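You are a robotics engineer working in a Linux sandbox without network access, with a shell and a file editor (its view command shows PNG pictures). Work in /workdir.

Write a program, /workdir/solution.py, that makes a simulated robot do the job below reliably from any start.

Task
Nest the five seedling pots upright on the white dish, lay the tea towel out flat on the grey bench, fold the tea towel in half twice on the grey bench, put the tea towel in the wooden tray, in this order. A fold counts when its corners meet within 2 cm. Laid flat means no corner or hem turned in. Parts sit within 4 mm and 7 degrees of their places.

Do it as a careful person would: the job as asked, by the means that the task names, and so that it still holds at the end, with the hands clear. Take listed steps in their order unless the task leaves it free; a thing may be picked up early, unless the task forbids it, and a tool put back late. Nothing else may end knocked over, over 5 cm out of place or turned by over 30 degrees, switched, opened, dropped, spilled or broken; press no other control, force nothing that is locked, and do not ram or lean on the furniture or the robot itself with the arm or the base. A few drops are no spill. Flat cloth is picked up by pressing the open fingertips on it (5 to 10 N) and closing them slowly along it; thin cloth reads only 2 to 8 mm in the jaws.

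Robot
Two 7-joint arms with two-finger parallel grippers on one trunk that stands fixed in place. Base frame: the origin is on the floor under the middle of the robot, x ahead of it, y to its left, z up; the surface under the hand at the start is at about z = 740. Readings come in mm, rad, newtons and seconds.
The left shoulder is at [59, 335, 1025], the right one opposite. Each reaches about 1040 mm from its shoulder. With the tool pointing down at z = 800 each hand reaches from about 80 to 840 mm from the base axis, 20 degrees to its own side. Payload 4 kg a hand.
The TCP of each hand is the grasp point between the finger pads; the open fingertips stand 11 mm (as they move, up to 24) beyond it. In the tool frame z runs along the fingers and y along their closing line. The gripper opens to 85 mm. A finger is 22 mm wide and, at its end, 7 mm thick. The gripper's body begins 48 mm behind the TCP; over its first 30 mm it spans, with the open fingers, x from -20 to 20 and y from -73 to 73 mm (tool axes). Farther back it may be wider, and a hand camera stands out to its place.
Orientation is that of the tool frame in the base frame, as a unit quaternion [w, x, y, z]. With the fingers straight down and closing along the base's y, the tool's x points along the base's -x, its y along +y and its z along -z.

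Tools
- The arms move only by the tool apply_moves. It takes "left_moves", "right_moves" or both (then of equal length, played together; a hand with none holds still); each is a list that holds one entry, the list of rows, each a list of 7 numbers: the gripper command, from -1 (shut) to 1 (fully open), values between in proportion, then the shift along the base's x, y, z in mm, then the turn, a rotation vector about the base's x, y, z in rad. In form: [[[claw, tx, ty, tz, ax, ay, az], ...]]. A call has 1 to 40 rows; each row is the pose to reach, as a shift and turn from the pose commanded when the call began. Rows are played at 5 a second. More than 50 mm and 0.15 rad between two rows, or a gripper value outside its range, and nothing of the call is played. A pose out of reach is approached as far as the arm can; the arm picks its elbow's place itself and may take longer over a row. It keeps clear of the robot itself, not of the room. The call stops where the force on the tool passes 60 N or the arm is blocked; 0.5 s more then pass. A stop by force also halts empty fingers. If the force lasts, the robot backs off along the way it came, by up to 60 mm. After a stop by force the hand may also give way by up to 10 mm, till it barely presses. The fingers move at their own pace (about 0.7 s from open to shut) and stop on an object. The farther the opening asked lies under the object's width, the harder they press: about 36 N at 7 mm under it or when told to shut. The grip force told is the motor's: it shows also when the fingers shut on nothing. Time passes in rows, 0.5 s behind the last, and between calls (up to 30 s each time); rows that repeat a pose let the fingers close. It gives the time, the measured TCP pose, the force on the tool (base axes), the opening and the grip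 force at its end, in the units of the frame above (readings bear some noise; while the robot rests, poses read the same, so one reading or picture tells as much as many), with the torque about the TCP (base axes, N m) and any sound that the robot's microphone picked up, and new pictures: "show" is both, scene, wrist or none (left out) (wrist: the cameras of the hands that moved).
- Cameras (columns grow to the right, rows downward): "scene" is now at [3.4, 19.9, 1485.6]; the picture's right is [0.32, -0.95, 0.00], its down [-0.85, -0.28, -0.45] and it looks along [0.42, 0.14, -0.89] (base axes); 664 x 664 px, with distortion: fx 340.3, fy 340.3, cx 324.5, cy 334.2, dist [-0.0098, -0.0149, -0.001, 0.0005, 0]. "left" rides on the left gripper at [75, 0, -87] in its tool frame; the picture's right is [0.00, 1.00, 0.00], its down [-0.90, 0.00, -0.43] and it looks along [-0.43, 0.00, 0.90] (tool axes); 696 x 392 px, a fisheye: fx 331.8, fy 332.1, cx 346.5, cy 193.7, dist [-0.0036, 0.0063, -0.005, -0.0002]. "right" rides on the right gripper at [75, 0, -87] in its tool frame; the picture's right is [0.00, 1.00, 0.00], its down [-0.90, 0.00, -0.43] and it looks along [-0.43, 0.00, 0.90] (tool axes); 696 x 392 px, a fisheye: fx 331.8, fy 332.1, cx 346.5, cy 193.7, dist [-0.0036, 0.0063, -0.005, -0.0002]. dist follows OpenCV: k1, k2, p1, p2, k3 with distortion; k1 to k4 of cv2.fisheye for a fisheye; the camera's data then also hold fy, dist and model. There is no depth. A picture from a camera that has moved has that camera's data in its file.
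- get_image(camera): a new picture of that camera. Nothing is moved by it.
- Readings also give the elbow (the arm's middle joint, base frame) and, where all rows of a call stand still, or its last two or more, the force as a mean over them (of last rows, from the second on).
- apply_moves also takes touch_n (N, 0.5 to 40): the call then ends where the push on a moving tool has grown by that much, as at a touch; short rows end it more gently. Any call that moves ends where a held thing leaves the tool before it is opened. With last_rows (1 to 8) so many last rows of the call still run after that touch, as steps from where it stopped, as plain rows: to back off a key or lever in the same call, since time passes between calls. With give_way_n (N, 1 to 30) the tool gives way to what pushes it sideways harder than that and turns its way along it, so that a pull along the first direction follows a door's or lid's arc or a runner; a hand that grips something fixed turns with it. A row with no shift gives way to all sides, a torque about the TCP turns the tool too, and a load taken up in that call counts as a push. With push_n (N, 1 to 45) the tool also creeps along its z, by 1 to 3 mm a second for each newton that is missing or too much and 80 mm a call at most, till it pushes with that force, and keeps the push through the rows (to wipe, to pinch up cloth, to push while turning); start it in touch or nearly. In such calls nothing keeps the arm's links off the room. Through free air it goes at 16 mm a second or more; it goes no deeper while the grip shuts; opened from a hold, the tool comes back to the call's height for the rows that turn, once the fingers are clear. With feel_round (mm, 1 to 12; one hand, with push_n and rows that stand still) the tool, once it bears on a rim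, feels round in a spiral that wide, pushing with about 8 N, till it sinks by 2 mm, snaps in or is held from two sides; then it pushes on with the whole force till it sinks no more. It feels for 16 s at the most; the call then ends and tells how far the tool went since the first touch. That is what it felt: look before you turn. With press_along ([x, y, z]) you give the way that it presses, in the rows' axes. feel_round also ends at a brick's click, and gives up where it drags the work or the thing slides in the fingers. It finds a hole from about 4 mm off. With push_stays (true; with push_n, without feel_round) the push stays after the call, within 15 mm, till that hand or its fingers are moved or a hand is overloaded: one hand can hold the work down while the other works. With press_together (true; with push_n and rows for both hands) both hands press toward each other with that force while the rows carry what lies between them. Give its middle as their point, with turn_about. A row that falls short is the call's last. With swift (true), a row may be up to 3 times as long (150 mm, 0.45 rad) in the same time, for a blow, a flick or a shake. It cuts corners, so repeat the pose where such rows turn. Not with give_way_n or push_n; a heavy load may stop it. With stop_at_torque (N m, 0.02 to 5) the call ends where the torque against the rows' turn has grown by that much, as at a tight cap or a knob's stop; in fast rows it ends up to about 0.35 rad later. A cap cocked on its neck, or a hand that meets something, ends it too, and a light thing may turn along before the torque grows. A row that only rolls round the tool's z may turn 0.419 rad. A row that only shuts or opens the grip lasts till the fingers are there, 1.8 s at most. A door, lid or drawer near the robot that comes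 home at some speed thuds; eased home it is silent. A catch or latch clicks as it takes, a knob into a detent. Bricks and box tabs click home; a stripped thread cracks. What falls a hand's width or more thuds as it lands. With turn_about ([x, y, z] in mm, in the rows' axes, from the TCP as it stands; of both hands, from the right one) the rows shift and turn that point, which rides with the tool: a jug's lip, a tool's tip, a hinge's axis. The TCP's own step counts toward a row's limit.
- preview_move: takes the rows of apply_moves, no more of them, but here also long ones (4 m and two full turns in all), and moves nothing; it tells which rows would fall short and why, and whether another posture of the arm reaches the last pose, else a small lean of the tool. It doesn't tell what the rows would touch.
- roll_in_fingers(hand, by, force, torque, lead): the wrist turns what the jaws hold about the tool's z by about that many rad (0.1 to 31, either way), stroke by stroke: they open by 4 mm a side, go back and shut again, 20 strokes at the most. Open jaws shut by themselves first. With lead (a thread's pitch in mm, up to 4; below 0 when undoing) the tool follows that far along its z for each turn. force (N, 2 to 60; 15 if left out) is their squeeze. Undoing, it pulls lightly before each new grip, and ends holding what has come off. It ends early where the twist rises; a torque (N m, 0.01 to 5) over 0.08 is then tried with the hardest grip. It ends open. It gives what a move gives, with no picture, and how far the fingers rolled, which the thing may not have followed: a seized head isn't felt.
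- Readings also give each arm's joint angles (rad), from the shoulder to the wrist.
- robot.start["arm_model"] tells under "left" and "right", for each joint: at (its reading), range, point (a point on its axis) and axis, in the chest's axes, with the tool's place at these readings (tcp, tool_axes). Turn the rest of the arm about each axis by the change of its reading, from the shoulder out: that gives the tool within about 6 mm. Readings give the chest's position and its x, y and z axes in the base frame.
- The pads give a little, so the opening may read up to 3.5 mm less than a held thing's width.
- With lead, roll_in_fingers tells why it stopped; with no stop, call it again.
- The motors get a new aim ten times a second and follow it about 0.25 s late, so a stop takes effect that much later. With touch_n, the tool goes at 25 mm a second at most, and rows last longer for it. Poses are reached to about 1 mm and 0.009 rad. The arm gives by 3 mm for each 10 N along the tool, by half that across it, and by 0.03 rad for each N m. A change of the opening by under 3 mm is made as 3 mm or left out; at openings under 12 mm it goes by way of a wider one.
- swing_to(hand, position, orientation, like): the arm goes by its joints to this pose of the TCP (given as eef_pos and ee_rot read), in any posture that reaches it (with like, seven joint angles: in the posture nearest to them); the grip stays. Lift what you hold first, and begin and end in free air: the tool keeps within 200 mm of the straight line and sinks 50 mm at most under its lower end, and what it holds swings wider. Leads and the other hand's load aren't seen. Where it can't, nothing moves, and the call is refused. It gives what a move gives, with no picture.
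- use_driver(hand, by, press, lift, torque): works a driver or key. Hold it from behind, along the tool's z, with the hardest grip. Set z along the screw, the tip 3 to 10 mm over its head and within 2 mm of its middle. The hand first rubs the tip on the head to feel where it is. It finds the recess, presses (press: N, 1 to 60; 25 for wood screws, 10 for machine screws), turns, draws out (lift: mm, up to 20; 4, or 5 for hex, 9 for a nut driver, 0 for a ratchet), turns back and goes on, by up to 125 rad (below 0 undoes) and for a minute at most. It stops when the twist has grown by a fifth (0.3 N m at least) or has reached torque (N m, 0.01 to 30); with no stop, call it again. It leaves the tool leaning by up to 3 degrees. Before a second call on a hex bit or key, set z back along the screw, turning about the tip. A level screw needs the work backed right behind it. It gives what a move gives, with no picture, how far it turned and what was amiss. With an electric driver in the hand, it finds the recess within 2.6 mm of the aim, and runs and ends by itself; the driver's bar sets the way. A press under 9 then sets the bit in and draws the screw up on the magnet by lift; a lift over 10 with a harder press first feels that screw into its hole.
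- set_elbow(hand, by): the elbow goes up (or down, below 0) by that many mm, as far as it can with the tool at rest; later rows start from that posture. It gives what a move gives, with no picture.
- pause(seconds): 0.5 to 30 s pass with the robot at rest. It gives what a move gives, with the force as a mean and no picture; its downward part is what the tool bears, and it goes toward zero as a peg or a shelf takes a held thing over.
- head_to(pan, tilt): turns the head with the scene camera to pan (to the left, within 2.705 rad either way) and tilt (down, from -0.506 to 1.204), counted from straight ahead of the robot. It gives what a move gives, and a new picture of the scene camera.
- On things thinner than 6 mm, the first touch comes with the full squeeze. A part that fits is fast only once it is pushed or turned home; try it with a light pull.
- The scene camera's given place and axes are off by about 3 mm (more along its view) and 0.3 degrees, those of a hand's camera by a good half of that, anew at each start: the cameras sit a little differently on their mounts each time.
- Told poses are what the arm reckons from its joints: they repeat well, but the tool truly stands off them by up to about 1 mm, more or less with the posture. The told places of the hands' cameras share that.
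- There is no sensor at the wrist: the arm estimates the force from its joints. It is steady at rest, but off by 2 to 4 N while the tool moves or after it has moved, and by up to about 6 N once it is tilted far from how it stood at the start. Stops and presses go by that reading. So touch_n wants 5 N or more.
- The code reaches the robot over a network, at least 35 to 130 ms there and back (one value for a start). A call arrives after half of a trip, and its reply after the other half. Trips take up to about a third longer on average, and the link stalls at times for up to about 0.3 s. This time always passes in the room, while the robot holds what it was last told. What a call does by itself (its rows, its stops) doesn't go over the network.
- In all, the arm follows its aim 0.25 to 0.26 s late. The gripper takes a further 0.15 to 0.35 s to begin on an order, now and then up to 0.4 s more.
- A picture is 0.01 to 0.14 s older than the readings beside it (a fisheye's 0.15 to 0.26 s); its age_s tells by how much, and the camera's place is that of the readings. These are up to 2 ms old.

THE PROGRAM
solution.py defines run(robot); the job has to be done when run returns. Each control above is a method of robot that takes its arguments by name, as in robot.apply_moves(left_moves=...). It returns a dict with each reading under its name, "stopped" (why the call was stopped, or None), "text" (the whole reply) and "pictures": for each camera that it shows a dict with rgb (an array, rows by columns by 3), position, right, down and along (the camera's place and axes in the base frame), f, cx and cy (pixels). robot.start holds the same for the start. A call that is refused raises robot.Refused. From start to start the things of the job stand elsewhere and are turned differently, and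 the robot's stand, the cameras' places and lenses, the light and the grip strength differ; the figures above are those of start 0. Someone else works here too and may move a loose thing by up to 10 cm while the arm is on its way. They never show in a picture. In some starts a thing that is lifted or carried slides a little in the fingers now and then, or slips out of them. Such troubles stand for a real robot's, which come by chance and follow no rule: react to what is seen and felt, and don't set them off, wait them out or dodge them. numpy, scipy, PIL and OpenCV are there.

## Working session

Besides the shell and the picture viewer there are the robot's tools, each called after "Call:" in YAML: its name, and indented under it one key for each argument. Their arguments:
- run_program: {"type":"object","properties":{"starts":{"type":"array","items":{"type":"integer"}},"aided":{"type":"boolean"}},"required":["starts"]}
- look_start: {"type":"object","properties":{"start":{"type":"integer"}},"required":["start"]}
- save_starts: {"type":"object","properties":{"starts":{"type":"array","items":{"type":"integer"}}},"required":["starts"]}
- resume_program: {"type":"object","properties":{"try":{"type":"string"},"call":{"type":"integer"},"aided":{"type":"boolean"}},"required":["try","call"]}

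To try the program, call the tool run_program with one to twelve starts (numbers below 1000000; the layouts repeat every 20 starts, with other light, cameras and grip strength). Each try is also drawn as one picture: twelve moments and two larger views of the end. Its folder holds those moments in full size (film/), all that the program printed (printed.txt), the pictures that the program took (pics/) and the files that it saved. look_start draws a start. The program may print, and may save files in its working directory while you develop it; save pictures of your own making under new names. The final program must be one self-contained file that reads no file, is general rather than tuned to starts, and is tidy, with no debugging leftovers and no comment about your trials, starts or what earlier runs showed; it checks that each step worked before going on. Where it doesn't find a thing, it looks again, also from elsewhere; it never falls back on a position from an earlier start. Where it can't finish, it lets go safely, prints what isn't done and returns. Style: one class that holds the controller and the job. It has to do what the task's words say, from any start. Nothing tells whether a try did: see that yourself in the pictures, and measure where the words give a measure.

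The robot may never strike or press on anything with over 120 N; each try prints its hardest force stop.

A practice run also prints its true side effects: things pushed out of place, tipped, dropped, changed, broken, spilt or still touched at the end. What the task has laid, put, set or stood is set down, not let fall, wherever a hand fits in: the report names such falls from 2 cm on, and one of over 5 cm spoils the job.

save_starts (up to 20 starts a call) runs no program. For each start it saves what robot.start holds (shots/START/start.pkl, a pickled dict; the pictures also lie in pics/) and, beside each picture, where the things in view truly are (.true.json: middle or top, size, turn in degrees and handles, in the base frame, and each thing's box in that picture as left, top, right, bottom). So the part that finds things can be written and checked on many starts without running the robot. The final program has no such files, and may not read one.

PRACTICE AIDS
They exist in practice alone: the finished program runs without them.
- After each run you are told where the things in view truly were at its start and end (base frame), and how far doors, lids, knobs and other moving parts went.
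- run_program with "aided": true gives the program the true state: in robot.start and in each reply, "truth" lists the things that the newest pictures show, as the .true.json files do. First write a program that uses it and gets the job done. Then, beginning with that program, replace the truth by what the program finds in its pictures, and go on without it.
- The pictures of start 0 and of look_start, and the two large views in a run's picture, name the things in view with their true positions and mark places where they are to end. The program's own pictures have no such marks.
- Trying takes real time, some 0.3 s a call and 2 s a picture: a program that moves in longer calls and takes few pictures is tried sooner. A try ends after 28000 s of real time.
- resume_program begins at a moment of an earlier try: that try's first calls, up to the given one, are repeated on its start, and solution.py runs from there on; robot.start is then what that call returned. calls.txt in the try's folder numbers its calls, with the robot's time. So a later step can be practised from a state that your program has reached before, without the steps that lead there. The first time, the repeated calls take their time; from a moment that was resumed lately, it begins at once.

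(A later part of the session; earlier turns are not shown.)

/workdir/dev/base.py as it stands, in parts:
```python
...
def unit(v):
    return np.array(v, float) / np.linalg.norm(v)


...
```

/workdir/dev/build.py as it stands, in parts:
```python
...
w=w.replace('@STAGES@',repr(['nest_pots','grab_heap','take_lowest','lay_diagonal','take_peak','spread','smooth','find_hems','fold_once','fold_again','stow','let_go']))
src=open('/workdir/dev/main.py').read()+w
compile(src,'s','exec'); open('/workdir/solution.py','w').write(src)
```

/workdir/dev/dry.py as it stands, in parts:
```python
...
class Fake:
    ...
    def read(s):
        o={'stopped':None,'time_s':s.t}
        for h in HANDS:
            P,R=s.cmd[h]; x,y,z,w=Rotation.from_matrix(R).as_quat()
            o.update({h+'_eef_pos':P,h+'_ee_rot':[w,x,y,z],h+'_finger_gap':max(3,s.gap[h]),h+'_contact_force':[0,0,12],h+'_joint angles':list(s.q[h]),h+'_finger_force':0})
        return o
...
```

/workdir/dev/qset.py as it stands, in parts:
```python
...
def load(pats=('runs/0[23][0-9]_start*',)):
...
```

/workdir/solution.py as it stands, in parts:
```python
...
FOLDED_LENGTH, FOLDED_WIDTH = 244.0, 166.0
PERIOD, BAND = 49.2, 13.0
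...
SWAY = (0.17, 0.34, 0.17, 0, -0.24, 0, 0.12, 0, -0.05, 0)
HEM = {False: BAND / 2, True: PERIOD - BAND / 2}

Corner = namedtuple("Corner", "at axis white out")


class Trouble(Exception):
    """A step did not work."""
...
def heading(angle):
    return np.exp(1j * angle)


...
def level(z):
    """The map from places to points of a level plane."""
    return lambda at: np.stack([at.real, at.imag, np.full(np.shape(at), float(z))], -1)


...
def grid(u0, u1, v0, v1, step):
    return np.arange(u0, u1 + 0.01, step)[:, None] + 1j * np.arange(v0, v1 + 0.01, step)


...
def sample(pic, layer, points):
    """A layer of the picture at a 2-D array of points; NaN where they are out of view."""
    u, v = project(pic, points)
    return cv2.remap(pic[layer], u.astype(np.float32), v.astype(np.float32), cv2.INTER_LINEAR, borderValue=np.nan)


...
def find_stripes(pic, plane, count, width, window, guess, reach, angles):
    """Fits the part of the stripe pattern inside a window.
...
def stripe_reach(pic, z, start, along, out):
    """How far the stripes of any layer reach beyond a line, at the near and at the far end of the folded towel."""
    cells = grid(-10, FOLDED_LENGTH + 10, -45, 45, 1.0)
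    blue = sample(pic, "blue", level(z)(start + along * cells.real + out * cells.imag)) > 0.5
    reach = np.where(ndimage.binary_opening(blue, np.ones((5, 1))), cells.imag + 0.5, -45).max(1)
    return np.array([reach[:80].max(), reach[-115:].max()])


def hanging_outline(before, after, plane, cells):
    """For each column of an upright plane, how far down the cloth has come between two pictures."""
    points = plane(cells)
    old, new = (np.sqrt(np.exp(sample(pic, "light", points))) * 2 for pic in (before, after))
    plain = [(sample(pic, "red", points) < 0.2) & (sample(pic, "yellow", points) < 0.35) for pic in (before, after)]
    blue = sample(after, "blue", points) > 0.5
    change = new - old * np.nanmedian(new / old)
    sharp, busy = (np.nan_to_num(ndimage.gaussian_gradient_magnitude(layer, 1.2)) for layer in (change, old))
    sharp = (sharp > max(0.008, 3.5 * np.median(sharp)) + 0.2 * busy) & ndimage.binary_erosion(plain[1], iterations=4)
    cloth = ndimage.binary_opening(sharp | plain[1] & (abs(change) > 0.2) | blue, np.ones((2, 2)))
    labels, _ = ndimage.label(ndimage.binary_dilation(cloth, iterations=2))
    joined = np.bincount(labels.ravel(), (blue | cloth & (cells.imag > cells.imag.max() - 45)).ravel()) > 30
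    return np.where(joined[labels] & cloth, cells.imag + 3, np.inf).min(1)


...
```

```bash
cd /workdir; cp dev/main.py dev/main_v11.py; python - <<'E'
s=open('dev/main.py').read()
def rep(a,b,n=1):
    global s
    assert s.count(a)==n,(a,s.count(a)); s=s.replace(a,b)
def cut(a,b,new):
    global s
    i=s.index(a); j=s.index(b,i); s=s[:i]+new+s[j:]

rep('''Corner = namedtuple("Corner", "at axis white out")
''','''PATIENCE = 6500.0

Corner = namedtuple("Corner", "at axis white out")
Quarter = namedtuple("Quarter", "corner crease axis width fringe")
''')
rep('''HEM = {False: BAND / 2, True: PERIOD - BAND / 2}

PATIENCE''','''HEM = {False: BAND / 2, True: PERIOD - BAND / 2}
PATIENCE''')

rep('''def hanging_outline(''','''def find_quarter(pic, middle, axis, white, z):
    """Measures the twice folded towel by the stripes of its top layer and of the layers that show beside it.

    Gives its top corner, the middle and the direction of its crease, the top layer's width at that corner,
    and how far the other layers stick out beyond that corner.
    """
    guess = middle + axis * (FOLDED_LENGTH / 2 - HEM[white] - 97.5)
    end, back, quality = find_stripes(pic, level(z), 5, FOLDED_WIDTH, (-30, 225, -20, FOLDED_WIDTH + 20), guess, 21,
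                                      np.angle(-axis) + np.arange(-4, 5) * 0.05)
    cells = grid(-HEM[white] - 35, 4 * PERIOD + 10, -50, 200, 1.0)
    blue = sample(pic, "blue", level(z)(end + back * cells)) > 0.5
    along, across = cells.real[:, 0] + HEM[white], cells.imag[0]
    stripes = [blue[abs(cells.real[:, 0] - k * PERIOD) <= 4].mean(0) > 0.4 for k in range(4)]
    if quality < 0.7 or min(stripe.sum() for stripe in stripes) < 100:
        raise Trouble("the towel's top layer is out of shape")
    edge = across[~stripes[0] & (across < 30)].max(initial=-50) + 0.5
    folds = np.array([across[stripe].max() + 0.5 for stripe in stripes])
    slope, fold = np.polyfit(HEM[white] + PERIOD * np.arange(4), folds, 1)
    beside = ndimage.binary_opening(blue, np.ones((5, 1)))[along < 70].any(0)
    beyond = ndimage.binary_opening(blue, np.ones((1, 4)))[:, across < 60].any(1)
    fringe = complex(max(-along[beyond].min(initial=0), 0), edge + 0.5 - across[beside].min(initial=edge))
    whole = not white or blue[(along > 8) & (along < 28)][:, (across > edge + 4) & (across < 50)].sum() < 30
    corner = Corner(end + back * (1j * edge - HEM[white]), back, white, whole)
    crease = end + back * (FOLDED_LENGTH / 2 - HEM[white] + 1j * (fold + slope * FOLDED_LENGTH / 2))
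    return Quarter(corner, crease, -back * heading(np.clip(slope, -0.1, 0.1)), folds[0] - edge, fringe)


def hanging_outline(''')
open('dev/main.py','w').write(s)
E
cat > dev/qtest.py <<'E'
import sys,pickle; sys.path.insert(0,'dev')
import numpy as np
from main import *
S=pickle.load(open('/tmp/qset.pkl','rb'))
for s in sorted(S,key=lambda s:(s['z'],s['spread'])):
    c=s['c']; z=(c[:,0]+1j*c[:,1]); axis=s['axis']; o=(z-z[0])/axis
    g=(z[0]-s['middle'])/axis
    mid=s['middle']-(8*axis if s['z']>755 else 0)
    if abs(g-122-83j)>35: mid=z[0]-axis*(122+80j)
    try: q=find_quarter(s['pic'],mid,axis,s['white'],s['z'])
    except Trouble:
        if s['spread']<21: print('%-14s%s%s %2.0f'%(s['name'],'BW'[s['white']],'bt'[s['z']>755],s['spread']),'shape')
        continue
    if abs(q.fringe)>17.5 and s['spread']>22: continue
    e=(z[0]-q.corner.at)/axis
    print('%-14s%s%s %2.0f'%(s['name'],'BW'[s['white']],'bt'[s['z']>755],s['spread']),' '.join('%3.0f%+3.0fj'%(x.real,x.imag) for x in o[1:]),'w%3.0f fr %2.0f %2.0f'%(q.width,q.fringe.real,q.fringe.imag),'' if q.corner.out else 'EAR','err %.0f %.0f'%(e.real,e.imag) if abs(e)>5 else '')
E
python dev/qtest.py
```

```text
026 124 040r  Bb  9  -1 +1j  -2 +3j   0 -6j w149 fr -0  3  
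026 124 037r  Bb  9  -2 +4j  -1 +6j  -1 -3j w167 fr  1  5  
023 81 084l   Wb  9   5 +8j   7 +7j   6 -0j w170 fr  5  5  
025 113 064l  Wb 10  -1 +8j   1 +4j   4 +0j w161 fr -0  6  
027 149 113r  Wb 11   1 +8j   1 +4j   2 -3j w167 fr -0  6  
027 154 041r  Wb 11   8 +8j   4 +5j   6 +1j w164 fr  2 10  
026 123 102r  Wb 11  -3 -2j  -4 +6j   1 -4j w167 fr -0  5  
023 82 048l   Bb 12  -3 +3j  -5 +6j  -2 -6j w171 fr  1  4  
025 103 058l  Bb 12  -4+11j  -1 +8j  -2 +3j w163 fr -0  8  
026 123 099r  Wb 13  -2 -0j  -2 +8j   1 -4j w169 fr -0  6  
021 52 063l   Wb 13  -8 +7j  -4 +4j  -8 -6j w165 fr -0  8  
027 154 042r  Wb 13   1+13j  -1 +9j   1 +6j w161 fr -0 11  
022 79 051l   Bb 13  -9+10j  -6 +9j  -4 -2j w164 fr -0  9  
022 62 057l   Bb 14  -6+11j  -4 +6j  -2 -2j w165 fr  1  8  
026 129 040r  Wb 14  -6+12j  -3 +7j   2 +7j w158 fr -0 10  
023 83 111l   Wb 14  -2 -0j -12 +7j -13 -4j w171 fr -0  3  
026 129 037r  Wb 14  -3+14j  -1 +8j   3 +8j w161 fr -0 10  
027 150 097r  Bb 14  -6+12j  -7 +9j   3 +2j w160 fr -0 11  
027 142 032r  Wb 14  -3+13j  -4 -0j  -0 -1j w167 fr -0 13  
027 150 096r  Bb 15  -3+14j  -7+12j  -1 +3j w165 fr -0 12  
021 49 052l   Bb 15  -6 +6j  -3 +4j  -4 -9j w168 fr -0  4  
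026 133 060r  Wb 15 shape
022 62 124l   Wb 16 -11 +9j  -2 +5j  -0 -2j w170 fr -0  7  
025 109 043l  Bb 16  -3 +8j -12+10j -13 -1j w166 fr -0  5  
026 133 057r  Wb 16   3+12j  -8+14j  -2+14j w155 fr -0 14  
025 100 086l  Bb 16  -0+16j  -2 +8j   0 +4j w158 fr -0 12  
025 104 044l  Wb 17   1+17j   1+13j   3 +8j w161 fr -0 13  
026 134 067r  Wb 17  -1+15j  -9+14j  -4 +9j w150 fr -0 15  
026 134 064r  Wb 17   2+15j  -6+16j  -1+10j w153 fr -0 16  
022 60 051l   Bb 18  -4 +5j   0 +3j   4-11j w167 fr -0  5  
022 75 045l   Bb 18 -15+10j  -4 +8j  -3 -1j w166 fr -0 10  
022 68 118l   Wb 18  -9+16j  -3+15j  -3+11j w153 fr -0 12  
026 124 118r  Wb 19  -2 +3j  -2+10j   9 -5j w163 fr 35  9  err 42 22
023 94 095l   Wb 19  -5+18j  -3+15j  -1+11j w162 fr -0 14  
025 101 043l  Bb 20  -2 -4j  -4+12j   0 -7j w167 fr -0  9  
026 124 115r  Wb 20  -1 +4j   3+11j   5 -9j w168 fr -0  9  
027 142 031r  Wb 21  -4+20j  -7+12j  -3+12j w156 fr -0 16  
027 150 062r  Wb 21  -3+14j  12 +8j  15 +5j w157 fr  6 14  
025 117 055l  Bb 21   1 -5j  -6 -0j  -0-20j w168 fr -0  0  
023 80 052l   Wb 21  -7+20j  -7+19j  -4+13j w158 fr -0 18  
023 83 058l   Wb 21  -4+13j   9+18j  12+18j w149 fr  9 23  
026 129 087r  Wb 21 -20 +7j  -6+15j  -6+11j w155 fr -0 15  
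023 90 044l   Bb 22  -6+10j   0 +8j   3-10j w167 fr -0  5  
027 152 032r  Wb 22   3 +4j   7-13j  11-18j w163 fr  3  4  
022 75 129l   Wb 22  -9 +4j  11 +2j  10 -8j w165 fr  5  6  
022 64 052l   Bb 26  -3 +6j  -8+17j   1 -7j w156 fr -0 14  err -2 6
026 130 044r  Bb 26 -16+19j -12+18j  -3 -4j w171 fr -0 16  err 5 -3
026 130 047r  Bb 27 -19+16j -15+16j  -2 -5j w167 fr -0 16  err 4 -3
025 104 103l  Wb 28  -6 +7j -24+10j -27 +3j w163 fr -0  5  err -0 5
027 143 076r  Wb 28 -23-15j -18 +2j -22 -6j w168 fr -0  0  
025 102 047l  Bb 28  -4 +3j -14+23j  -3 -3j w165 fr  1 17  
027 152 033r  Wb 28   6 -4j   9-20j  13-25j w169 fr  3  0  
022 63 069l   Wb 30  19+23j  16+20j  20+16j w163 fr -0  8  err -19 -12
023 97 045l   Bb 31  -6 +5j -16+21j  -2 -7j w162 fr -0 16  err 1 6
021 53 075l   Wb 32 -30-10j -12 +3j  -7 -9j w171 fr -0  4  
022 69 070l   Wb 35  -9 +8j -34 +3j -34 -7j w162 fr -0  5  
027 144 123r  Wb 35 -21+22j -22+27j -15+12j w168 fr -0 15  err 11 -11
021 50 091l   Bb 36  -3 -2j  -0 +8j -15-25j w169 fr -0  2  err -6 -1
027 140 088r  Bb 50  -2+12j  15-26j  22-32j w180 fr 11 12  
027 141 036r  Wb 55   2 +5j  15-43j  22-47j w183 fr  9  5  
023 88 071l   Bb 61 -20+29j  32+10j  35 +4j w166 fr -0 16  err 2 -9
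027 141 037r  Wb 64  13 -7j  25-54j  33-55j w185 fr 14  0  
026 124 045r  Bt  3  -2 -1j  -3 -0j  -3 -0j w131 fr  3  8  
026 124 048r  Bt  9 shape
025 113 071r  Wt  9   2 +0j   4 -4j   9 -3j w156 fr  1  0  
026 128 046r  Wt  9  -1 +5j   4 +5j   8 +5j w141 fr -0 16  
026 134 072r  Wt 10   7 -0j   5 +0j  10 +0j w156 fr -0  3  
026 134 069r  Wt 11   7 -1j   6 -3j  11 -4j w159 fr  1  2  
026 134 075r  Wt 12 shape
026 129 045r  Wt 14   2+10j   4 +8j  10 +9j w143 fr  1 12  err -1 -7
027 144 126r  Wt 14   0 -3j   1 -4j  13 -6j w158 fr -0  1  err -5 4
023 94 101r   Wt 16  -5+14j  -5+14j  -3+15j w153 fr -0 11  
026 128 049r  Wt 16 shape
023 80 058r   Wt 16  -6+15j  -3+14j   3+13j w156 fr -0 14  
026 128 043r  Wt 16  -4+16j   2+15j   5+14j w151 fr -0 17  
025 100 093r  Bt 16  -4+16j  -5+10j  -2+10j w154 fr  1 14  
027 153 044r  Wt 17 -11 +4j   3 -5j   4 +4j w158 fr -0 12  
027 150 065r  Wt 17  -3+11j   9+10j  13+11j w153 fr  6 13  
027 152 036r  Wt 18  -3 +1j   9-13j   6 -0j w157 fr  1  2  
025 117 062r  Bt 18   2 -4j   1 +0j   7-17j w165 fr -0  0  
025 104 051r  Wt 18   5 +2j  -6+14j  -4+18j w153 fr -0 10  err -2 -6
023 83 117r   Wt 18  -2 -3j  -8+14j  -6+12j w157 fr -0 12  
026 129 095r  Wt 18 shape
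026 129 042r  Wt 19  -2+18j   1+14j   7+17j w151 fr  1 16  
023 82 054r   Bt 19  -5 +4j   1+19j   1+19j w153 fr -0 19  
022 62 068r   Bt 19 -12+14j  -5+10j  -7+11j w157 fr -0 12  
027 150 064r  Wt 19  -5+17j   8+16j  12+15j w146 fr  4 15  
023 90 050r   Bt 20 -10+18j  -4+16j  -2+14j w150 fr -0 13  
027 150 100r  Bt 20  -2 +8j  -2 +8j  16 -0j w158 fr 10 11  
025 101 050r  Bt 21   0 -2j  -6+15j   0 -5j w165 fr -0 11  err 5 -0
027 150 099r  Bt 21  -2+13j  -2+12j  15 +1j w149 fr 10 12  
027 153 088r  Bt 21  -3+20j   6+11j   9+19j w143 fr  5 18  
025 102 054r  Bt 21   0 -2j   6+14j   9 -7j w167 fr  5 15  
022 62 135r   Wt 22 -18+12j  -2 +9j  -1 +8j w160 fr -0 13  err 3 -6
021 52 071r   Wt 24 -17+17j  -2+14j  -9+12j w156 fr -0 15  
021 53 083r   Wt 25 -19+17j -16+13j -19+15j w157 fr -0 15  
027 152 035r  Wt 26  -4 +6j   9-17j   7 +1j w158 fr  2  4  
026 129 092r  Wt 26 -20+10j   5+14j   7+12j w139 fr -0 16  
027 144 125r  Wt 26  -3+17j  -3+15j  11 -5j w164 fr -0 16  
025 104 110r  Wt 45  -7 +3j -30+20j -35+28j w149 fr -0 17  err 2 -7
```

```bash
cd /workdir; python - <<'E'
s=open('dev/main.py').read()
a='whole = not white or blue[(along > 8) & (along < 28)][:, (across > edge + 4) & (across < 50)].sum() < 30'
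assert a in s
s=s.replace(a,'whole = not white or blue[(along > 5) & (along < 25)][:, (across > edge + 2) & (across < 50)].sum() < 30')
open('dev/main.py','w').write(s)
E
python dev/qtest.py | grep EAR; python - <<'E'
import sys,pickle; sys.path.insert(0,'dev')
import numpy as np
from main import *
S=pickle.load(open('/tmp/qset.pkl','rb'))
G=[]
for s in S:
    if s['spread']>22 or s['name']<'026' or s['z']>755: continue
    axis=s['axis'];white=s['white'];pic=s['pic'];z=s['z'];c=s['c'];T=complex(*c[0,:2])
    mid=s['middle']; g=(T-mid)/axis
    if abs(g-122-83j)>35: mid=T-axis*(122+80j)
    try: q=find_quarter(pic,mid,axis,white,z)
    except Trouble: continue
    end,back,_=s['fit']; ax=-back
    start = end + back * (FOLDED_LENGTH - HEM[white] + 0.5j * FOLDED_WIDTH)
    right = stripe_reach(pic, z - 4, start - 0.5j * FOLDED_WIDTH * ax, ax, -1j * ax)
    near, far = start - 1j * ax * (FOLDED_WIDTH / 2 + right) + ax * np.array([30, FOLDED_LENGTH - 55])
    a2=unit(far-near); cr=near+a2*(FOLDED_LENGTH/2-30)
    print(s['name'],'guess off',np.round(g-122-83j),'new-old',np.round((q.crease+96*q.axis-cr-96*a2)/axis),np.round((q.crease-96*q.axis-cr+96*a2)/axis),'axis',np.round(np.degrees(np.angle(q.axis/axis)),1))
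E
```

```text
022 63 069l   Wb 30  19+23j  16+20j  20+16j w163 fr -0  8 EAR err -19 -12
026 129 045r  Wt 14   2+10j   4 +8j  10 +9j w143 fr  1 12 EAR err -1 -7
026 123 099r guess off (2+5j) new-old (-0+2j) (-0+2j) axis 1.6
026 123 102r guess off (-17+45j) new-old (-1+2j) (-0+1j) axis 13.2
026 124 037r guess off (10-6j) new-old 3j 6j axis -1.0
026 124 040r guess off (-1+27j) new-old (-2+9j) (1-2j) axis 14.2
026 124 115r guess off (6-12j) new-old 3j 3j axis -3.5
026 124 118r guess off (-56+91j) new-old (1-3j) (-9+17j) axis 23.7
026 129 037r guess off (3-16j) new-old 2j 0j axis -2.8
026 129 040r guess off (-19+31j) new-old (-0+3j) -1j axis 10.9
026 129 087r guess off (13-17j) new-old 4j 1j axis -1.3
026 133 057r guess off (12-21j) new-old 2j 3j axis -2.3
026 134 064r guess off (11-20j) new-old 4j 0j axis -1.1
026 134 067r guess off (-16+33j) new-old (-1+5j) -0j axis 14.0
027 142 031r guess off (8-18j) new-old 3j 1j axis -1.7
027 142 032r guess off (-11+15j) new-old (-49+1j) (-48+7j) axis -4.7
027 149 113r guess off (4-5j) new-old 2j 2j axis -0.1
027 150 062r guess off (-21+14j) new-old (-0+1j) (-0+6j) axis 0.9
027 150 096r guess off (10-10j) new-old 3j 1j axis -1.8
027 150 097r guess off (-40+71j) new-old (-1+5j) (1-2j) axis 17.0
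027 154 041r guess off (2-9j) new-old 2j 1j axis -0.9
027 154 042r guess off (-43+72j) new-old (-1+3j) (-0-0j) axis 16.8
```

```bash
cd /workdir; grep -B14 -A9 "== stow" runs/027_start154/log.txt | cut -c1-220 | sed -E 's/ J\[[^]]*\]//g'; grep -A7 "== stow" runs/027_start142/log.txt | cut -c1-200| sed -E 's/ J\[[^]]*\]//g'; python - <<'E'
import sys,pickle; sys.path.insert(0,'dev')
from main import *
S=pickle.load(open('/tmp/qset.pkl','rb'))
for s in S:
    if s['name'][:11] in('027 154 042','027 142 032'):
        T=complex(*s['c'][0,:2]); q=find_quarter(s['pic'],T-122-80j,1,s['white'],s['z']); print(q.crease,np.angle(q.axis),q.crease+96*q.axis)
E
```

```text
387s/946 stroke_1040 | l 617.0+63.3j z746.5 F[1.3,-4.2,11.6] gap 0.0 gf 27 
388s/949 stroke_1041 | l 615.9+68.9j z789.8 F[0.9,1.9,-3.5] gap 0.0 gf 27 MISS 12 
390s/950 stroke_1042 | r 593.3-24.2j z787.8 F[-3.0,-0.5,-2.2] gap 0.0 gf 25 MISS 13 
391s/951 stroke_1043 | l 642.0+134.8j z930.1 F[1.8,1.4,-2.6] gap 0.0 gf 28 
394s/953 park_491 | l 450.2+560.2j z1000.1 F[0.4,-1.6,1.3] gap 85.3 gf 0 
398s/955 survey_quarter_1014 | r 543.8+54.3j z950.4 F[-1.1,0.1,-0.7] gap 85.3 gf 0 
    s042_survey_quarter_1015_right [[638, 196, 746], [633, 184, 749], [636, 189, 741], [635, 193, 742]] open 0.26
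      find_stripes -> (642.1+188.9j, <-179.4, 0.78)
CHECK True the towel's top layer is out of shape quality 0.78 end 642.1+188.9j
CHECK True the corners of the second fold do not meet quality 0.78 end 642.1+188.9j left (10.5, 9.50) right (1.50, -0.50)
RES2 stroke spread 13.0 (1.0+13.0j, -1.0+9.0j, 1.0+6.0j) z [749 746 742 741] top moved 0.0+0.0j
402s/959 park_491 | l 450.1+559.3j z999.6 F[1.1,-0.2,-1.9] gap 85.3 gf 0 | r 449.9-560.6j z999.9 F[-1.6,-0.1,-0.2] gap 85.3 gf 0 
    s043_locate_tray_500_scene [[638, 196, 746], [633, 184, 749], [636, 189, 741], [635, 193, 742]] open 0.26
      find_tray -> (417.5-190.3j, <-25.8, 313.9, 231.5)
== stow
410s/966 enter_line_973 | r 487.9-177.4j z899.8 F[-1.1,-1.8,-1.1] gap 65.5 gf 0 | l 677.5+48.9j z899.0 F[0.6,0.7,-0.4] gap 64.5 gf 0 
413s/970 stow_1063 | l 662.3+46.3j z746.3 F[-0.1,0.9,-1.1] gap 64.5 gf 0 | r 468.8+41.7j z745.1 F[-2.2,-2.1,-1.4] gap 65.5 gf 0 
415s/974 bear_down_671 | l 662.3+44.8j z736.1 F[-1.9,-0.8,8.8] gap 65.3 gf 3 | r 469.4+41.4j z736.6 F[-5.3,-4.5,14.5] gap 64.7 gf 6 
416s/976 bear_down_671 | l 662.3+42.8j z734.6 F[0.1,-2.6,12.0] gap 66.3 gf 5 | r 469.4+41.3j z736.7 F[-5.2,-4.0,13.7] gap 64.7 gf 6 
419s/988 stow_1065 | l 661.4+71.3j z740.5 F[1.4,-7.7,12.0] gap 0.0 gf 27 | r 471.3+77.0j z742.9 F[-2.5,-0.9,14.0] gap 3.1 gf 34 
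427s/1019 stow_1068 | l 515.3-199.7j z772.7 F[1.9,1.7,-1.3] gap 0.0 gf 27 MISS 14 | r 341.1-126.5j z773.8 F[-2.1,-0.4,1.1] gap 3.1 gf 34 MISS 10 
430s/1031 stow_1068 | l 484.1-272.6j z757.1 F[1.3,0.3,0.2] gap 0.0 gf 26 | r 311.2-188.1j z757.0 F[-0.9,0.5,1.9] gap 3.1 gf 34 
== let_go <run_path>.Trouble: the towel slipped out
432s/1038 let_go_1081 | r 311.1-188.4j z756.9 F[-1.2,0.3,0.2] gap 70.7 gf 0 | l 484.1-272.4j z756.9 F[1.4,0.3,0.1] gap 69.9 gf 0 
== stow
378s/817 enter_line_973 | r 385.2-178.7j z900.1 F[-1.8,2.6,0.4] gap 66.0 gf 0 | l 575.6+73.4j z900.4 F[1.3,1.1,0.7] gap 64.4 gf 0 
381s/819 stow_1063 | l 554.9+69.9j z744.5 F[1.8,0.1,1.5] gap 64.4 gf 0 | r 366.0+39.7j z744.8 F[-1.0,1.1,0.2] gap 66.0 gf 0 
382s/822 bear_down_671 | l 554.5+68.6j z736.7 F[0.8,-0.2,6.7] gap 65.2 gf 1 | r 367.2+39.0j z735.7 F[-3.8,-1.7,16.6] gap 66.8 gf 6 
384s/825 bear_down_671 | l 555.0+65.9j z734.4 F[0.3,-2.8,11.9] gap 66.8 gf 4 | r 367.3+39.1j z736.1 F[-3.4,-1.0,13.9] gap 66.4 gf 5 
386s/833 stow_1065 | l 551.5+93.8j z741.0 F[1.3,-7.4,13.3] gap 0.0 gf 20 | r 364.6+72.7j z743.2 F[0.0,-2.9,13.8] gap 8.8 gf 16 
393s/859 stow_1068 | l 576.3-147.9j z755.4 F[1.7,0.9,-0.3] gap 0.0 gf 20 MISS 14 | r 393.7-217.0j z757.4 F[0.8,2.2,-0.8] gap 8.0 gf 14
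395s/865 stow_1068 | l 588.4-184.6j z757.0 F[1.6,0.3,-0.3] gap 0.0 gf 19 | r 406.4-243.5j z757.1 F[-2.0,3.4,1.1] gap 8.0 gf 14 
(415.8653399955507+26.573074371564957j) 0.1273299454829611 (511.08817094114+38.763745670050696j)
(515.5312542706879+22.3077570164821j) 0.0046727225484428725 (611.5302062244662+22.75633674872169j)
```

```bash
cd /workdir && wc -l dev/main.py && sed -n 1,420p dev/main.py
```

```text
1156 dev/main.py
"""Nest the seedling pots on the dish, lay the tea towel flat, fold it twice and put it in the tray.

Places and directions in a plane are complex numbers, x + iy in the base frame. A hand's pose is the
place and height of its shut fingertips, the bearing of its camera, its lean and its opening.
"""
import re
from collections import namedtuple
from contextlib import suppress

import cv2
import numpy as np
from scipy import ndimage, optimize
from scipy.spatial.transform import Rotation

HANDS = ("left", "right")
OTHER = {"left": "right", "right": "left"}
SIDE = {"left": 1, "right": -1}
INWARD = {"left": -np.pi / 2, "right": np.pi / 2}
SHOULDER = {"left": 59 + 335j, "right": 59 - 335j}
SHOULDER_Z = 1025.0
TIP = 24.0
WRIST = 334.0
REST = [-0.55, 0.4, 0.0, 1.5, 0.0, 1.3, 1.7]
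BENCH = 740.0
FOOT = 540 + 0j

POT_RADIUS, POT_HEIGHT, POT_PITCH, POTS = 29.0, 56.0, 18.0, 5
POT_PARTS = (((8.5, 29.0), (-8.5, 29.0)), ((-8.5, 24.5), (-47.5, 17.0)))
LYING_TILT, LYING_COLLAR = 1.26, 30.0
DISH_RADIUS, DISH_HEIGHT, DISH_FLOOR = 37.0, 12.0, 4.0
LENGTH, WIDTH = 492.0, 340.0
FOLDED_LENGTH, FOLDED_WIDTH = 244.0, 166.0
PERIOD, BAND = 49.2, 13.0
PEAK = 2.18
TAIL = 20.0
SWAY = (0.17, 0.34, 0.17, 0, -0.24, 0, 0.12, 0, -0.05, 0)
HEM = {False: BAND / 2, True: PERIOD - BAND / 2}
PATIENCE = 6500.0

Corner = namedtuple("Corner", "at axis white out")
Quarter = namedtuple("Quarter", "corner crease axis width fringe")


class Trouble(Exception):
    """A step did not work."""


def pose(at=np.nan, z=np.nan, yaw=np.nan, lean=np.nan, gap=np.nan):
    """A way point; what is left out stays as it is."""
    return np.array([at, z, yaw, lean, gap], complex)


def heading(angle):
    return np.exp(1j * angle)


def unit(vector):
    return vector / max(abs(vector), 1e-9)


def tilt(lean):
    return Rotation.from_rotvec([lean.imag, -lean.real, 0])


def tool_frame(way):
    """The TCP and the rotation of a pose."""
    turn = tilt(way[3]) * Rotation.from_euler("xz", [np.pi, way[2].real])
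    return np.array([way[0].real, way[0].imag, way[1].real]) - turn.apply([0, 0, TIP]), turn


def level(z):
    """The map from places to points of a level plane."""
    return lambda at: np.stack([at.real, at.imag, np.full(np.shape(at), float(z))], -1)


def upright(foot, along):
    """The map from (length + i height) to points of an upright plane."""
    return lambda at: np.stack([foot.real + along.real * at.real, foot.imag + along.imag * at.real, at.imag], -1)


def grid(u0, u1, v0, v1, step):
    return np.arange(u0, u1 + 0.01, step)[:, None] + 1j * np.arange(v0, v1 + 0.01, step)


def project(pic, points):
    rel = points - pic["position"]
    x, y, z = rel @ pic["right"], rel @ pic["down"], rel @ pic["along"]
    k = pic["dist"]
    if pic["model"] == "fisheye":
        r = np.hypot(x, y) + 1e-9
        t = np.arctan2(r, z)
        scale = t * np.polyval([k[3], k[2], k[1], k[0], 1], t * t) / r
        u, v = x * scale, y * scale
    else:
        a, b = x / np.maximum(z, 1e-3), y / np.maximum(z, 1e-3)
        r2 = np.minimum(a * a + b * b, 2.5)
        scale = np.polyval([k[4], k[1], k[0], 1], r2)
        u = a * scale + 2 * k[2] * a * b + k[3] * (r2 + 2 * a * a)
        v = b * scale + k[2] * (r2 + 2 * b * b) + 2 * k[3] * a * b
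    return np.clip(pic["f"] * u + pic["cx"], -9, 9999), np.clip(pic["fy"] * v + pic["cy"], -9, 9999)


def sample(pic, layer, points):
    """A layer of the picture at a 2-D array of points; NaN where they are out of view."""
    u, v = project(pic, points)
    return cv2.remap(pic[layer], u.astype(np.float32), v.astype(np.float32), cv2.INTER_LINEAR, borderValue=np.nan)


def with_layers(pic):
    """Adds colour layers that are measured against the bench, so light and colour cast drop out."""
    pic = dict(pic, colour=cv2.GaussianBlur(np.asarray(pic["rgb"], np.float32), (0, 0), 0.6) + 4)
    seen = sample(pic, "colour", level(BENCH)(grid(220, 900, -400, 750, 12))).reshape(-1, 3)
    seen = seen[np.all(seen > 0, axis=1)]
    if len(seen) < 50:
        seen = pic["colour"].reshape(-1, 3)
    white = np.median(seen[seen.min(1) >= np.median(seen.min(1))], 0)
    red, green, blue = np.moveaxis(pic["colour"] / white, 2, 0).astype(np.float32)
    dark = np.maximum(red, blue) < 0.22
    pic["light"] = np.log((red + green + blue) / 3)
    pic["red"] = np.log(red / green)
    pic["yellow"] = np.log(green / blue)
    pic["blue"] = np.where(dark, np.nan, np.clip((1 - red / blue) / 0.55, 0, 1)).astype(np.float32)
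    return pic


def descend(cost, start, step):
    simplex = start + np.vstack([np.zeros(len(start)), step * np.eye(len(start))])
    return optimize.minimize(cost, start, method="Nelder-Mead", options=dict(initial_simplex=simplex, xatol=0.2))


def camera_place(pic):
    return complex(*pic["position"][:2])


def fit_rim(pic, layer, guess, z, radius, spread):
    """Fits a circle to where a layer falls off, on the side away from the camera.

    Gives its centre, the height at which it has the known radius, and the share of it that fits.
    """
    centre, size = guess, radius
    for reach in (8, 4):
        rays = unit(centre - camera_place(pic)) * heading(np.linspace(-spread, spread, 60))
        steps = size + np.arange(-reach, reach, 0.25)
        values = sample(pic, layer, level(z)(centre + rays[:, None] * steps))
        if layer == "red":
            values = np.minimum(values, 0.55)
        fall = -ndimage.gaussian_filter1d(np.nan_to_num(values, nan=9), 3, axis=1, order=1)
        edge = centre + rays * steps[fall.argmax(1)]
        fit = optimize.least_squares(lambda p: abs(edge - p[0] - 1j * p[1]) - p[2],
                                     [centre.real, centre.imag, size], loss="cauchy", f_scale=0.5)
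        centre, size = complex(*fit.x[:2]), fit.x[2]
    scale = radius / size
    good = (abs(fit.fun) < 1.0) & (fall.max(1) > 0.003)
    return (camera_place(pic) + (centre - camera_place(pic)) * scale,
            pic["position"][2] + (z - pic["position"][2]) * scale, good.mean())


def ring(inner, outer, step):
    half = step * np.ceil(outer / step)
    r = abs(grid(-half, half, -half, half, step))
    mask = ((r >= inner) & (r <= outer)).astype(np.float32)
    return mask / mask.sum()


def find_pots(pic, z):
    """Places of the pot rims that show at a height."""
    cells = grid(170, 900, -450, 900, 2.0)
    clay = (sample(pic, "red", level(z)(cells)) > 0.45).astype(np.float32)
    inside = cv2.filter2D(clay, -1, ring(0, POT_RADIUS - 2, 2.0))
    score = inside - 0.6 * cv2.filter2D(clay, -1, ring(POT_RADIUS + 1, POT_RADIUS + 7, 2.0))
    pots = []
    while score.max() > 0.55:
        pots.append(cells.flat[score.argmax()])
        score[abs(cells - pots[-1]) < 1.8 * POT_RADIUS] = 0
    return pots


def fit_lying_pot(pic, guess):
    """The middle of a lying pot's collar, the bearing of its mouth, and the share of its outline that fits."""
    clay, circle = pic["red"] > 0.25, heading(np.arange(20) * np.pi / 10)
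    parts = [np.vstack([level(z)(radius * circle) for z, radius in part]) for part in POT_PARTS]

    def misfit(p):
        drawn = np.zeros(clay.shape, np.uint8)
        for part in parts:
            points = tilt(-LYING_TILT * heading(p[2] / 30)).apply(part) + [p[0], p[1], BENCH + LYING_COLLAR]
            cv2.fillConvexPoly(drawn, cv2.convexHull(np.c_[project(pic, points)].round().astype(np.int32)), 1)
        return -clay[drawn > 0].sum() / max(drawn.sum(), 1)

    starts = [np.array([at.real, at.imag, 30 * angle]) for angle in np.arange(8) * np.pi / 4
              for at in [guess + 12 * heading(angle)]]
    fit = min((descend(misfit, start, 8) for start in starts), key=lambda fit: fit.fun)
    return complex(*fit.x[:2]), fit.x[2] / 30, -fit.fun


def find_edge(pic, around):
    """How far ahead the bench begins."""
    cells = around.imag * 1j + grid(130, 260, -150, 150, 1.0)
    light = np.nan_to_num(sample(pic, "light", level(BENCH)(cells)))
    return np.median(cells.real[ndimage.gaussian_filter1d(light, 2, axis=0, order=1).argmax(0), 0])


def find_tray(pic):
    """The tray's middle, its long axis, its length and its width, or None."""
    cells = grid(190, 900, -550, 750, 2.0)
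    red, yellow = (sample(pic, layer, level(BENCH + 28)(cells)) for layer in ("red", "yellow"))
    wood = ndimage.binary_opening((red > 0.17) & (red < 0.5) & (yellow > 0.3) & (yellow < 1.0), np.ones((4, 4)))
    labels, _ = ndimage.label(wood)
    for k in np.argsort(-np.bincount(labels.ravel())[1:])[:3]:
        spots = cells[labels == k + 1]
        centre, size, angle = cv2.minAreaRect(np.c_[spots.real, spots.imag].astype(np.float32))
        if 200 < min(size) < 275 and 280 < max(size) < 350:
            axis = heading(np.radians(angle)) * (1 if size[0] > size[1] else 1j)
            return complex(*centre), axis * np.sign(axis.real), max(size), min(size)
    return None


def find_dish(pic, around, reach):
    """The best match for a colourless disc that is lighter than its surround all the way round."""
    cells = around + grid(-reach - 45, reach + 45, -reach - 45, reach + 45, 1.5)
    points = level(BENCH + DISH_HEIGHT)(cells)
    light = sample(pic, "light", points)
    plain = (abs(sample(pic, "red", points)) < 0.15) & (light > -0.8)
    light = cv2.GaussianBlur(np.where(plain, light, np.nan), (0, 0), 0.8)
    steps = []
    for ray in heading(np.arange(24) * np.pi / 12):
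        inner, outer = (ray * r / 1.5 for r in (DISH_RADIUS - 3, DISH_RADIUS + 3))
        steps.append(np.roll(light, (-round(inner.real), -round(inner.imag)), (0, 1))
                     - np.roll(light, (-round(outer.real), -round(outer.imag)), (0, 1)))
    score = np.clip(np.nan_to_num(steps), -0.1, 0.06).mean(0) / 0.06
    score[cv2.filter2D(plain.astype(np.float32), -1, ring(0, DISH_RADIUS - 4, 1.5)) < 0.9] = 0
    score[abs(cells - around) > reach] = 0
    return cells.flat[score.argmax()], score.max()


def stripe_depth(at, count, width):
    """How far inside the stripes a place is; the first stripe runs from 0 to i * width."""
    nearest = np.clip(np.round(at.real / PERIOD), 0, count - 1) * PERIOD
    return np.minimum(BAND / 2 - abs(at.real - nearest), abs(width) / 2 - abs(at.imag - width / 2))


def find_stripes(pic, plane, count, width, window, guess, reach, angles):
    """Fits the part of the stripe pattern inside a window.

    Gives the end of the first stripe, the direction across the stripes, and how well they fit (0 to 1).
    """
    step = 3.0
    cells = grid(*window, step)
    middle = cells.mean()
    pattern = np.clip(stripe_depth(cells, count, width) / 2, -1, 1).astype(np.float32)
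    reach = step * round(reach / step)
    wide = grid(window[0] - reach, window[1] + reach, window[2] - reach, window[3] + reach, step)
    best = (-np.inf,)
    for angle in angles:
        blue = np.nan_to_num(sample(pic, "blue", plane(guess + heading(angle) * (wide - middle))))
        _, score, _, (j, i) = cv2.minMaxLoc(cv2.matchTemplate(blue, pattern, cv2.TM_CCORR))
        if score > best[0]:
            best = score, guess + heading(angle) * (wide[i, j] - cells[0, 0]), angle
    cells = grid(*window, 1.5)
    depth = stripe_depth(cells, count, width)
    pattern = np.clip(depth / 2, -1, 1)
    arm = abs(cells[0, 0] - middle)

    def seen(p):
        return np.nan_to_num(sample(pic, "blue", plane(complex(p[0], p[1]) + heading(p[2] / arm) * (cells - middle))))

    fit = descend(lambda p: -(seen(p) * pattern).mean(), np.array([best[1].real, best[1].imag, best[2] * arm]), 3)
    blue = seen(fit.x) > 0.5
    quality = blue[depth > 2.5].mean() - blue[depth < -3].sum() / (depth > 0).sum()
    axis = heading(fit.x[2] / arm)
    return complex(*fit.x[:2]) - axis * middle, axis, quality


def sharp_rise(profile):
    """The highest rise near the middle of a profile, over and above the slope beside it."""
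    smooth = ndimage.uniform_filter1d(profile, 4)
    rise = smooth[6:] - smooth[:-6]
    return (rise[6:-6] - np.maximum(np.minimum(rise[:-12], rise[12:]), 0)).max()


def white_corner(pic, tip, axis, side):
    """Whether both edges of a white corner show at a place, and whether they run on right to its tip.

    They are compared with the long edge between the first two stripes.
    """
    cells = grid(-14, 80, -14, 66, 1.0)
    points = level(BENCH + 2)(tip + axis * (cells.real + 1j * side * cells.imag))
    light, red, yellow = (sample(pic, layer, points) for layer in ("light", "red", "yellow"))
    if not (light[16:43] > np.median(light[39:43]) - 0.45).all() or yellow[16:43].max() > 0.4:
        return False, False
    cloth = light + 2 * red + yellow
    least = np.fmax(0.01, np.array([0.3, 0.2]) * sharp_rise(cloth[69:94, :29].mean(0)))
    edges = sharp_rise(cloth[18:43, :29].mean(0)), sharp_rise(cloth[:29, 22:].mean(1))
    ends = sharp_rise(cloth[16:29, :29].mean(0)), sharp_rise(cloth[:29, 16:29].mean(1))
    return all(edges > least), sum(ends) > min(sum(edges) / 2, 0.04)


def find_corner(pic, guess, side, bearings, reach, span=60, least=0.6):
    """A corner of the towel: its place, its long edge's direction, whether its hem is white and its tip lies out."""
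    window = (-51, span, *sorted((-30 * side, 70 * side)))
    end, axis, quality = find_stripes(pic, level(BENCH + 2), 2, side * WIDTH, window, guess, reach, bearings)
    if quality < least:
        raise Trouble("a corner of the towel does not show")
    white, out = map(bool, white_corner(pic, end - axis * HEM[True], axis, side))
    if not white:
        tip = level(BENCH + 2)(end + axis * grid(-3, 3, *sorted((2 * side, 11 * side)), 1.0))
        out = bool(sample(pic, "blue", tip).mean() > 0.18)
    return Corner(end - axis * HEM[white], axis, white, out)


def side_by_side(left, right, distance):
    """Whether two places lie across the bench from each other, about as far apart as they do on the flat towel."""
    return -70 < abs(left - right) - distance < 25 and abs(np.angle((left - right) / 1j)) < 0.5


def lies_flat(far, near):
    """Whether all four tips lie out, as far apart as the towel is wide and long, with one white hem and one blue."""
    return (all(corner.out for hem in (far, near) for corner in hem.values())
            and all(abs(abs(hem["left"].at - hem["right"].at) - WIDTH) < 14 for hem in (far, near))
            and all(abs(abs(far[hand].at - near[hand].at) - LENGTH) < 12 for hand in HANDS)
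            and far["left"].white == far["right"].white != near["left"].white == near["right"].white)


def stripe_reach(pic, z, start, along, out):
    """How far the stripes of any layer reach beyond a line, at the near and at the far end of the folded towel."""
    cells = grid(-10, FOLDED_LENGTH + 10, -45, 45, 1.0)
    blue = sample(pic, "blue", level(z)(start + along * cells.real + out * cells.imag)) > 0.5
    reach = np.where(ndimage.binary_opening(blue, np.ones((5, 1))), cells.imag + 0.5, -45).max(1)
    return np.array([reach[:80].max(), reach[-115:].max()])


def find_quarter(pic, middle, axis, white, z):
    """Measures the twice folded towel by the stripes of its top layer and of the layers that show beside it.

    Gives its top corner, the middle and the direction of its crease, the top layer's width at that corner,
    and how far the other layers stick out beyond that corner.
    """
    guess = middle + axis * (FOLDED_LENGTH / 2 - HEM[white] - 97.5)
    end, back, quality = find_stripes(pic, level(z), 5, FOLDED_WIDTH, (-30, 225, -20, FOLDED_WIDTH + 20), guess, 21,
                                      np.angle(-axis) + np.arange(-4, 5) * 0.05)
    cells = grid(-HEM[white] - 35, 4 * PERIOD + 10, -50, 200, 1.0)
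    blue = sample(pic, "blue", level(z)(end + back * cells)) > 0.5
    along, across = cells.real[:, 0] + HEM[white], cells.imag[0]
    stripes = [blue[abs(cells.real[:, 0] - k * PERIOD) <= 4].mean(0) > 0.4 for k in range(4)]
    if quality < 0.7 or min(stripe.sum() for stripe in stripes) < 100:
        raise Trouble("the towel's top layer is out of shape")
    edge = across[~stripes[0] & (across < 30)].max(initial=-50) + 0.5
    folds = np.array([across[stripe].max() + 0.5 for stripe in stripes])
    slope, fold = np.polyfit(HEM[white] + PERIOD * np.arange(4), folds, 1)
    beside = ndimage.binary_opening(blue, np.ones((5, 1)))[along < 70].any(0)
    beyond = ndimage.binary_opening(blue, np.ones((1, 4)))[:, across < 60].any(1)
    fringe = complex(max(-along[beyond].min(initial=0), 0), edge + 0.5 - across[beside].min(initial=edge))
    whole = not white or blue[(along > 5) & (along < 25)][:, (across > edge + 2) & (across < 50)].sum() < 30
    corner = Corner(end + back * (1j * edge - HEM[white]), back, white, whole)
    crease = end + back * (FOLDED_LENGTH / 2 - HEM[white] + 1j * (fold + slope * FOLDED_LENGTH / 2))
    return Quarter(corner, crease, -back * heading(np.clip(slope, -0.1, 0.1)), folds[0] - edge, fringe)


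def hanging_outline(before, after, plane, cells):
    """For each column of an upright plane, how far down the cloth has come between two pictures."""
    points = plane(cells)
    old, new = (np.sqrt(np.exp(sample(pic, "light", points))) * 2 for pic in (before, after))
    plain = [(sample(pic, "red", points) < 0.2) & (sample(pic, "yellow", points) < 0.35) for pic in (before, after)]
    blue = sample(after, "blue", points) > 0.5
    change = new - old * np.nanmedian(new / old)
    sharp, busy = (np.nan_to_num(ndimage.gaussian_gradient_magnitude(layer, 1.2)) for layer in (change, old))
    sharp = (sharp > max(0.008, 3.5 * np.median(sharp)) + 0.2 * busy) & ndimage.binary_erosion(plain[1], iterations=4)
    cloth = ndimage.binary_opening(sharp | plain[1] & (abs(change) > 0.2) | blue, np.ones((2, 2)))
    labels, _ = ndimage.label(ndimage.binary_dilation(cloth, iterations=2))
    joined = np.bincount(labels.ravel(), (blue | cloth & (cells.imag > cells.imag.max() - 45)).ravel()) > 30
    return np.where(joined[labels] & cloth, cells.imag + 3, np.inf).min(1)


def lowest_tip(outlines, heights, eye, plane, cells):
    """The lowest tip of a cloth that was seen at three heights, or None; a nearer tip seems to sink faster."""
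    across, last = cells.real[:, 0], outlines[-1]
    tips = []
    for k in np.flatnonzero((last == ndimage.minimum_filter1d(last, 31)) & (last < last.min() + 40)):
        column = across[(abs(across - across[k]) < 15) & (last < last[k] + 3)].mean()
        seen = np.array([outline[abs(across - column) < 9].min() for outline in outlines])
        if np.isfinite(seen).all() and abs(seen[0] + seen[2] - 2 * seen[1]) < 7:
            depth = (heights[0] - heights[2]) / max(seen[0] - seen[2], 1)
            if 0.45 < depth < 1.6:
                tips.append(eye + depth * (plane(np.array(column + 1j * seen[2])) - eye))
    return min(tips, key=lambda tip: tip[2], default=None)


class Job:
    def __init__(self, robot):
        self.robot = robot
        self.now = robot.start
        self.yaw = {hand: np.pi for hand in HANDS}
        self.gap = {hand: 85.0 for hand in HANDS}
        self.nested = 0
        self.skew = 0

    # Moving and looking

    def state(self, hand):
        w, x, y, z = self.now[hand + "_ee_rot"]
        turn = Rotation.from_quat([x, y, z, w])
        axis = turn.apply([0, 0, 1])
        tip = np.array(self.now[hand + "_eef_pos"]) + TIP * axis
        lean = unit(complex(*axis[:2])) * np.arccos(np.clip(-axis[2], -1, 1))
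        side = complex(*(tilt(lean).inv() * turn).apply([1, 0, 0])[:2])
        self.yaw[hand] += np.angle(side / heading(self.yaw[hand]))
        return pose(complex(*tip[:2]), tip[2], self.yaw[hand], lean, self.gap[hand])

    def place(self, hand):
        return self.state(hand)[0]

    def height(self, hand):
        return self.state(hand)[1].real

    def opening(self, hand):
        return self.now[hand + "_finger_gap"]

    def move(self, ways, step=44.0, hold=0, **options):
        """Takes the hands together through their way points; False where the robot stopped early."""
        goals, legs = {hand: self.state(hand) for hand in ways}, []
```

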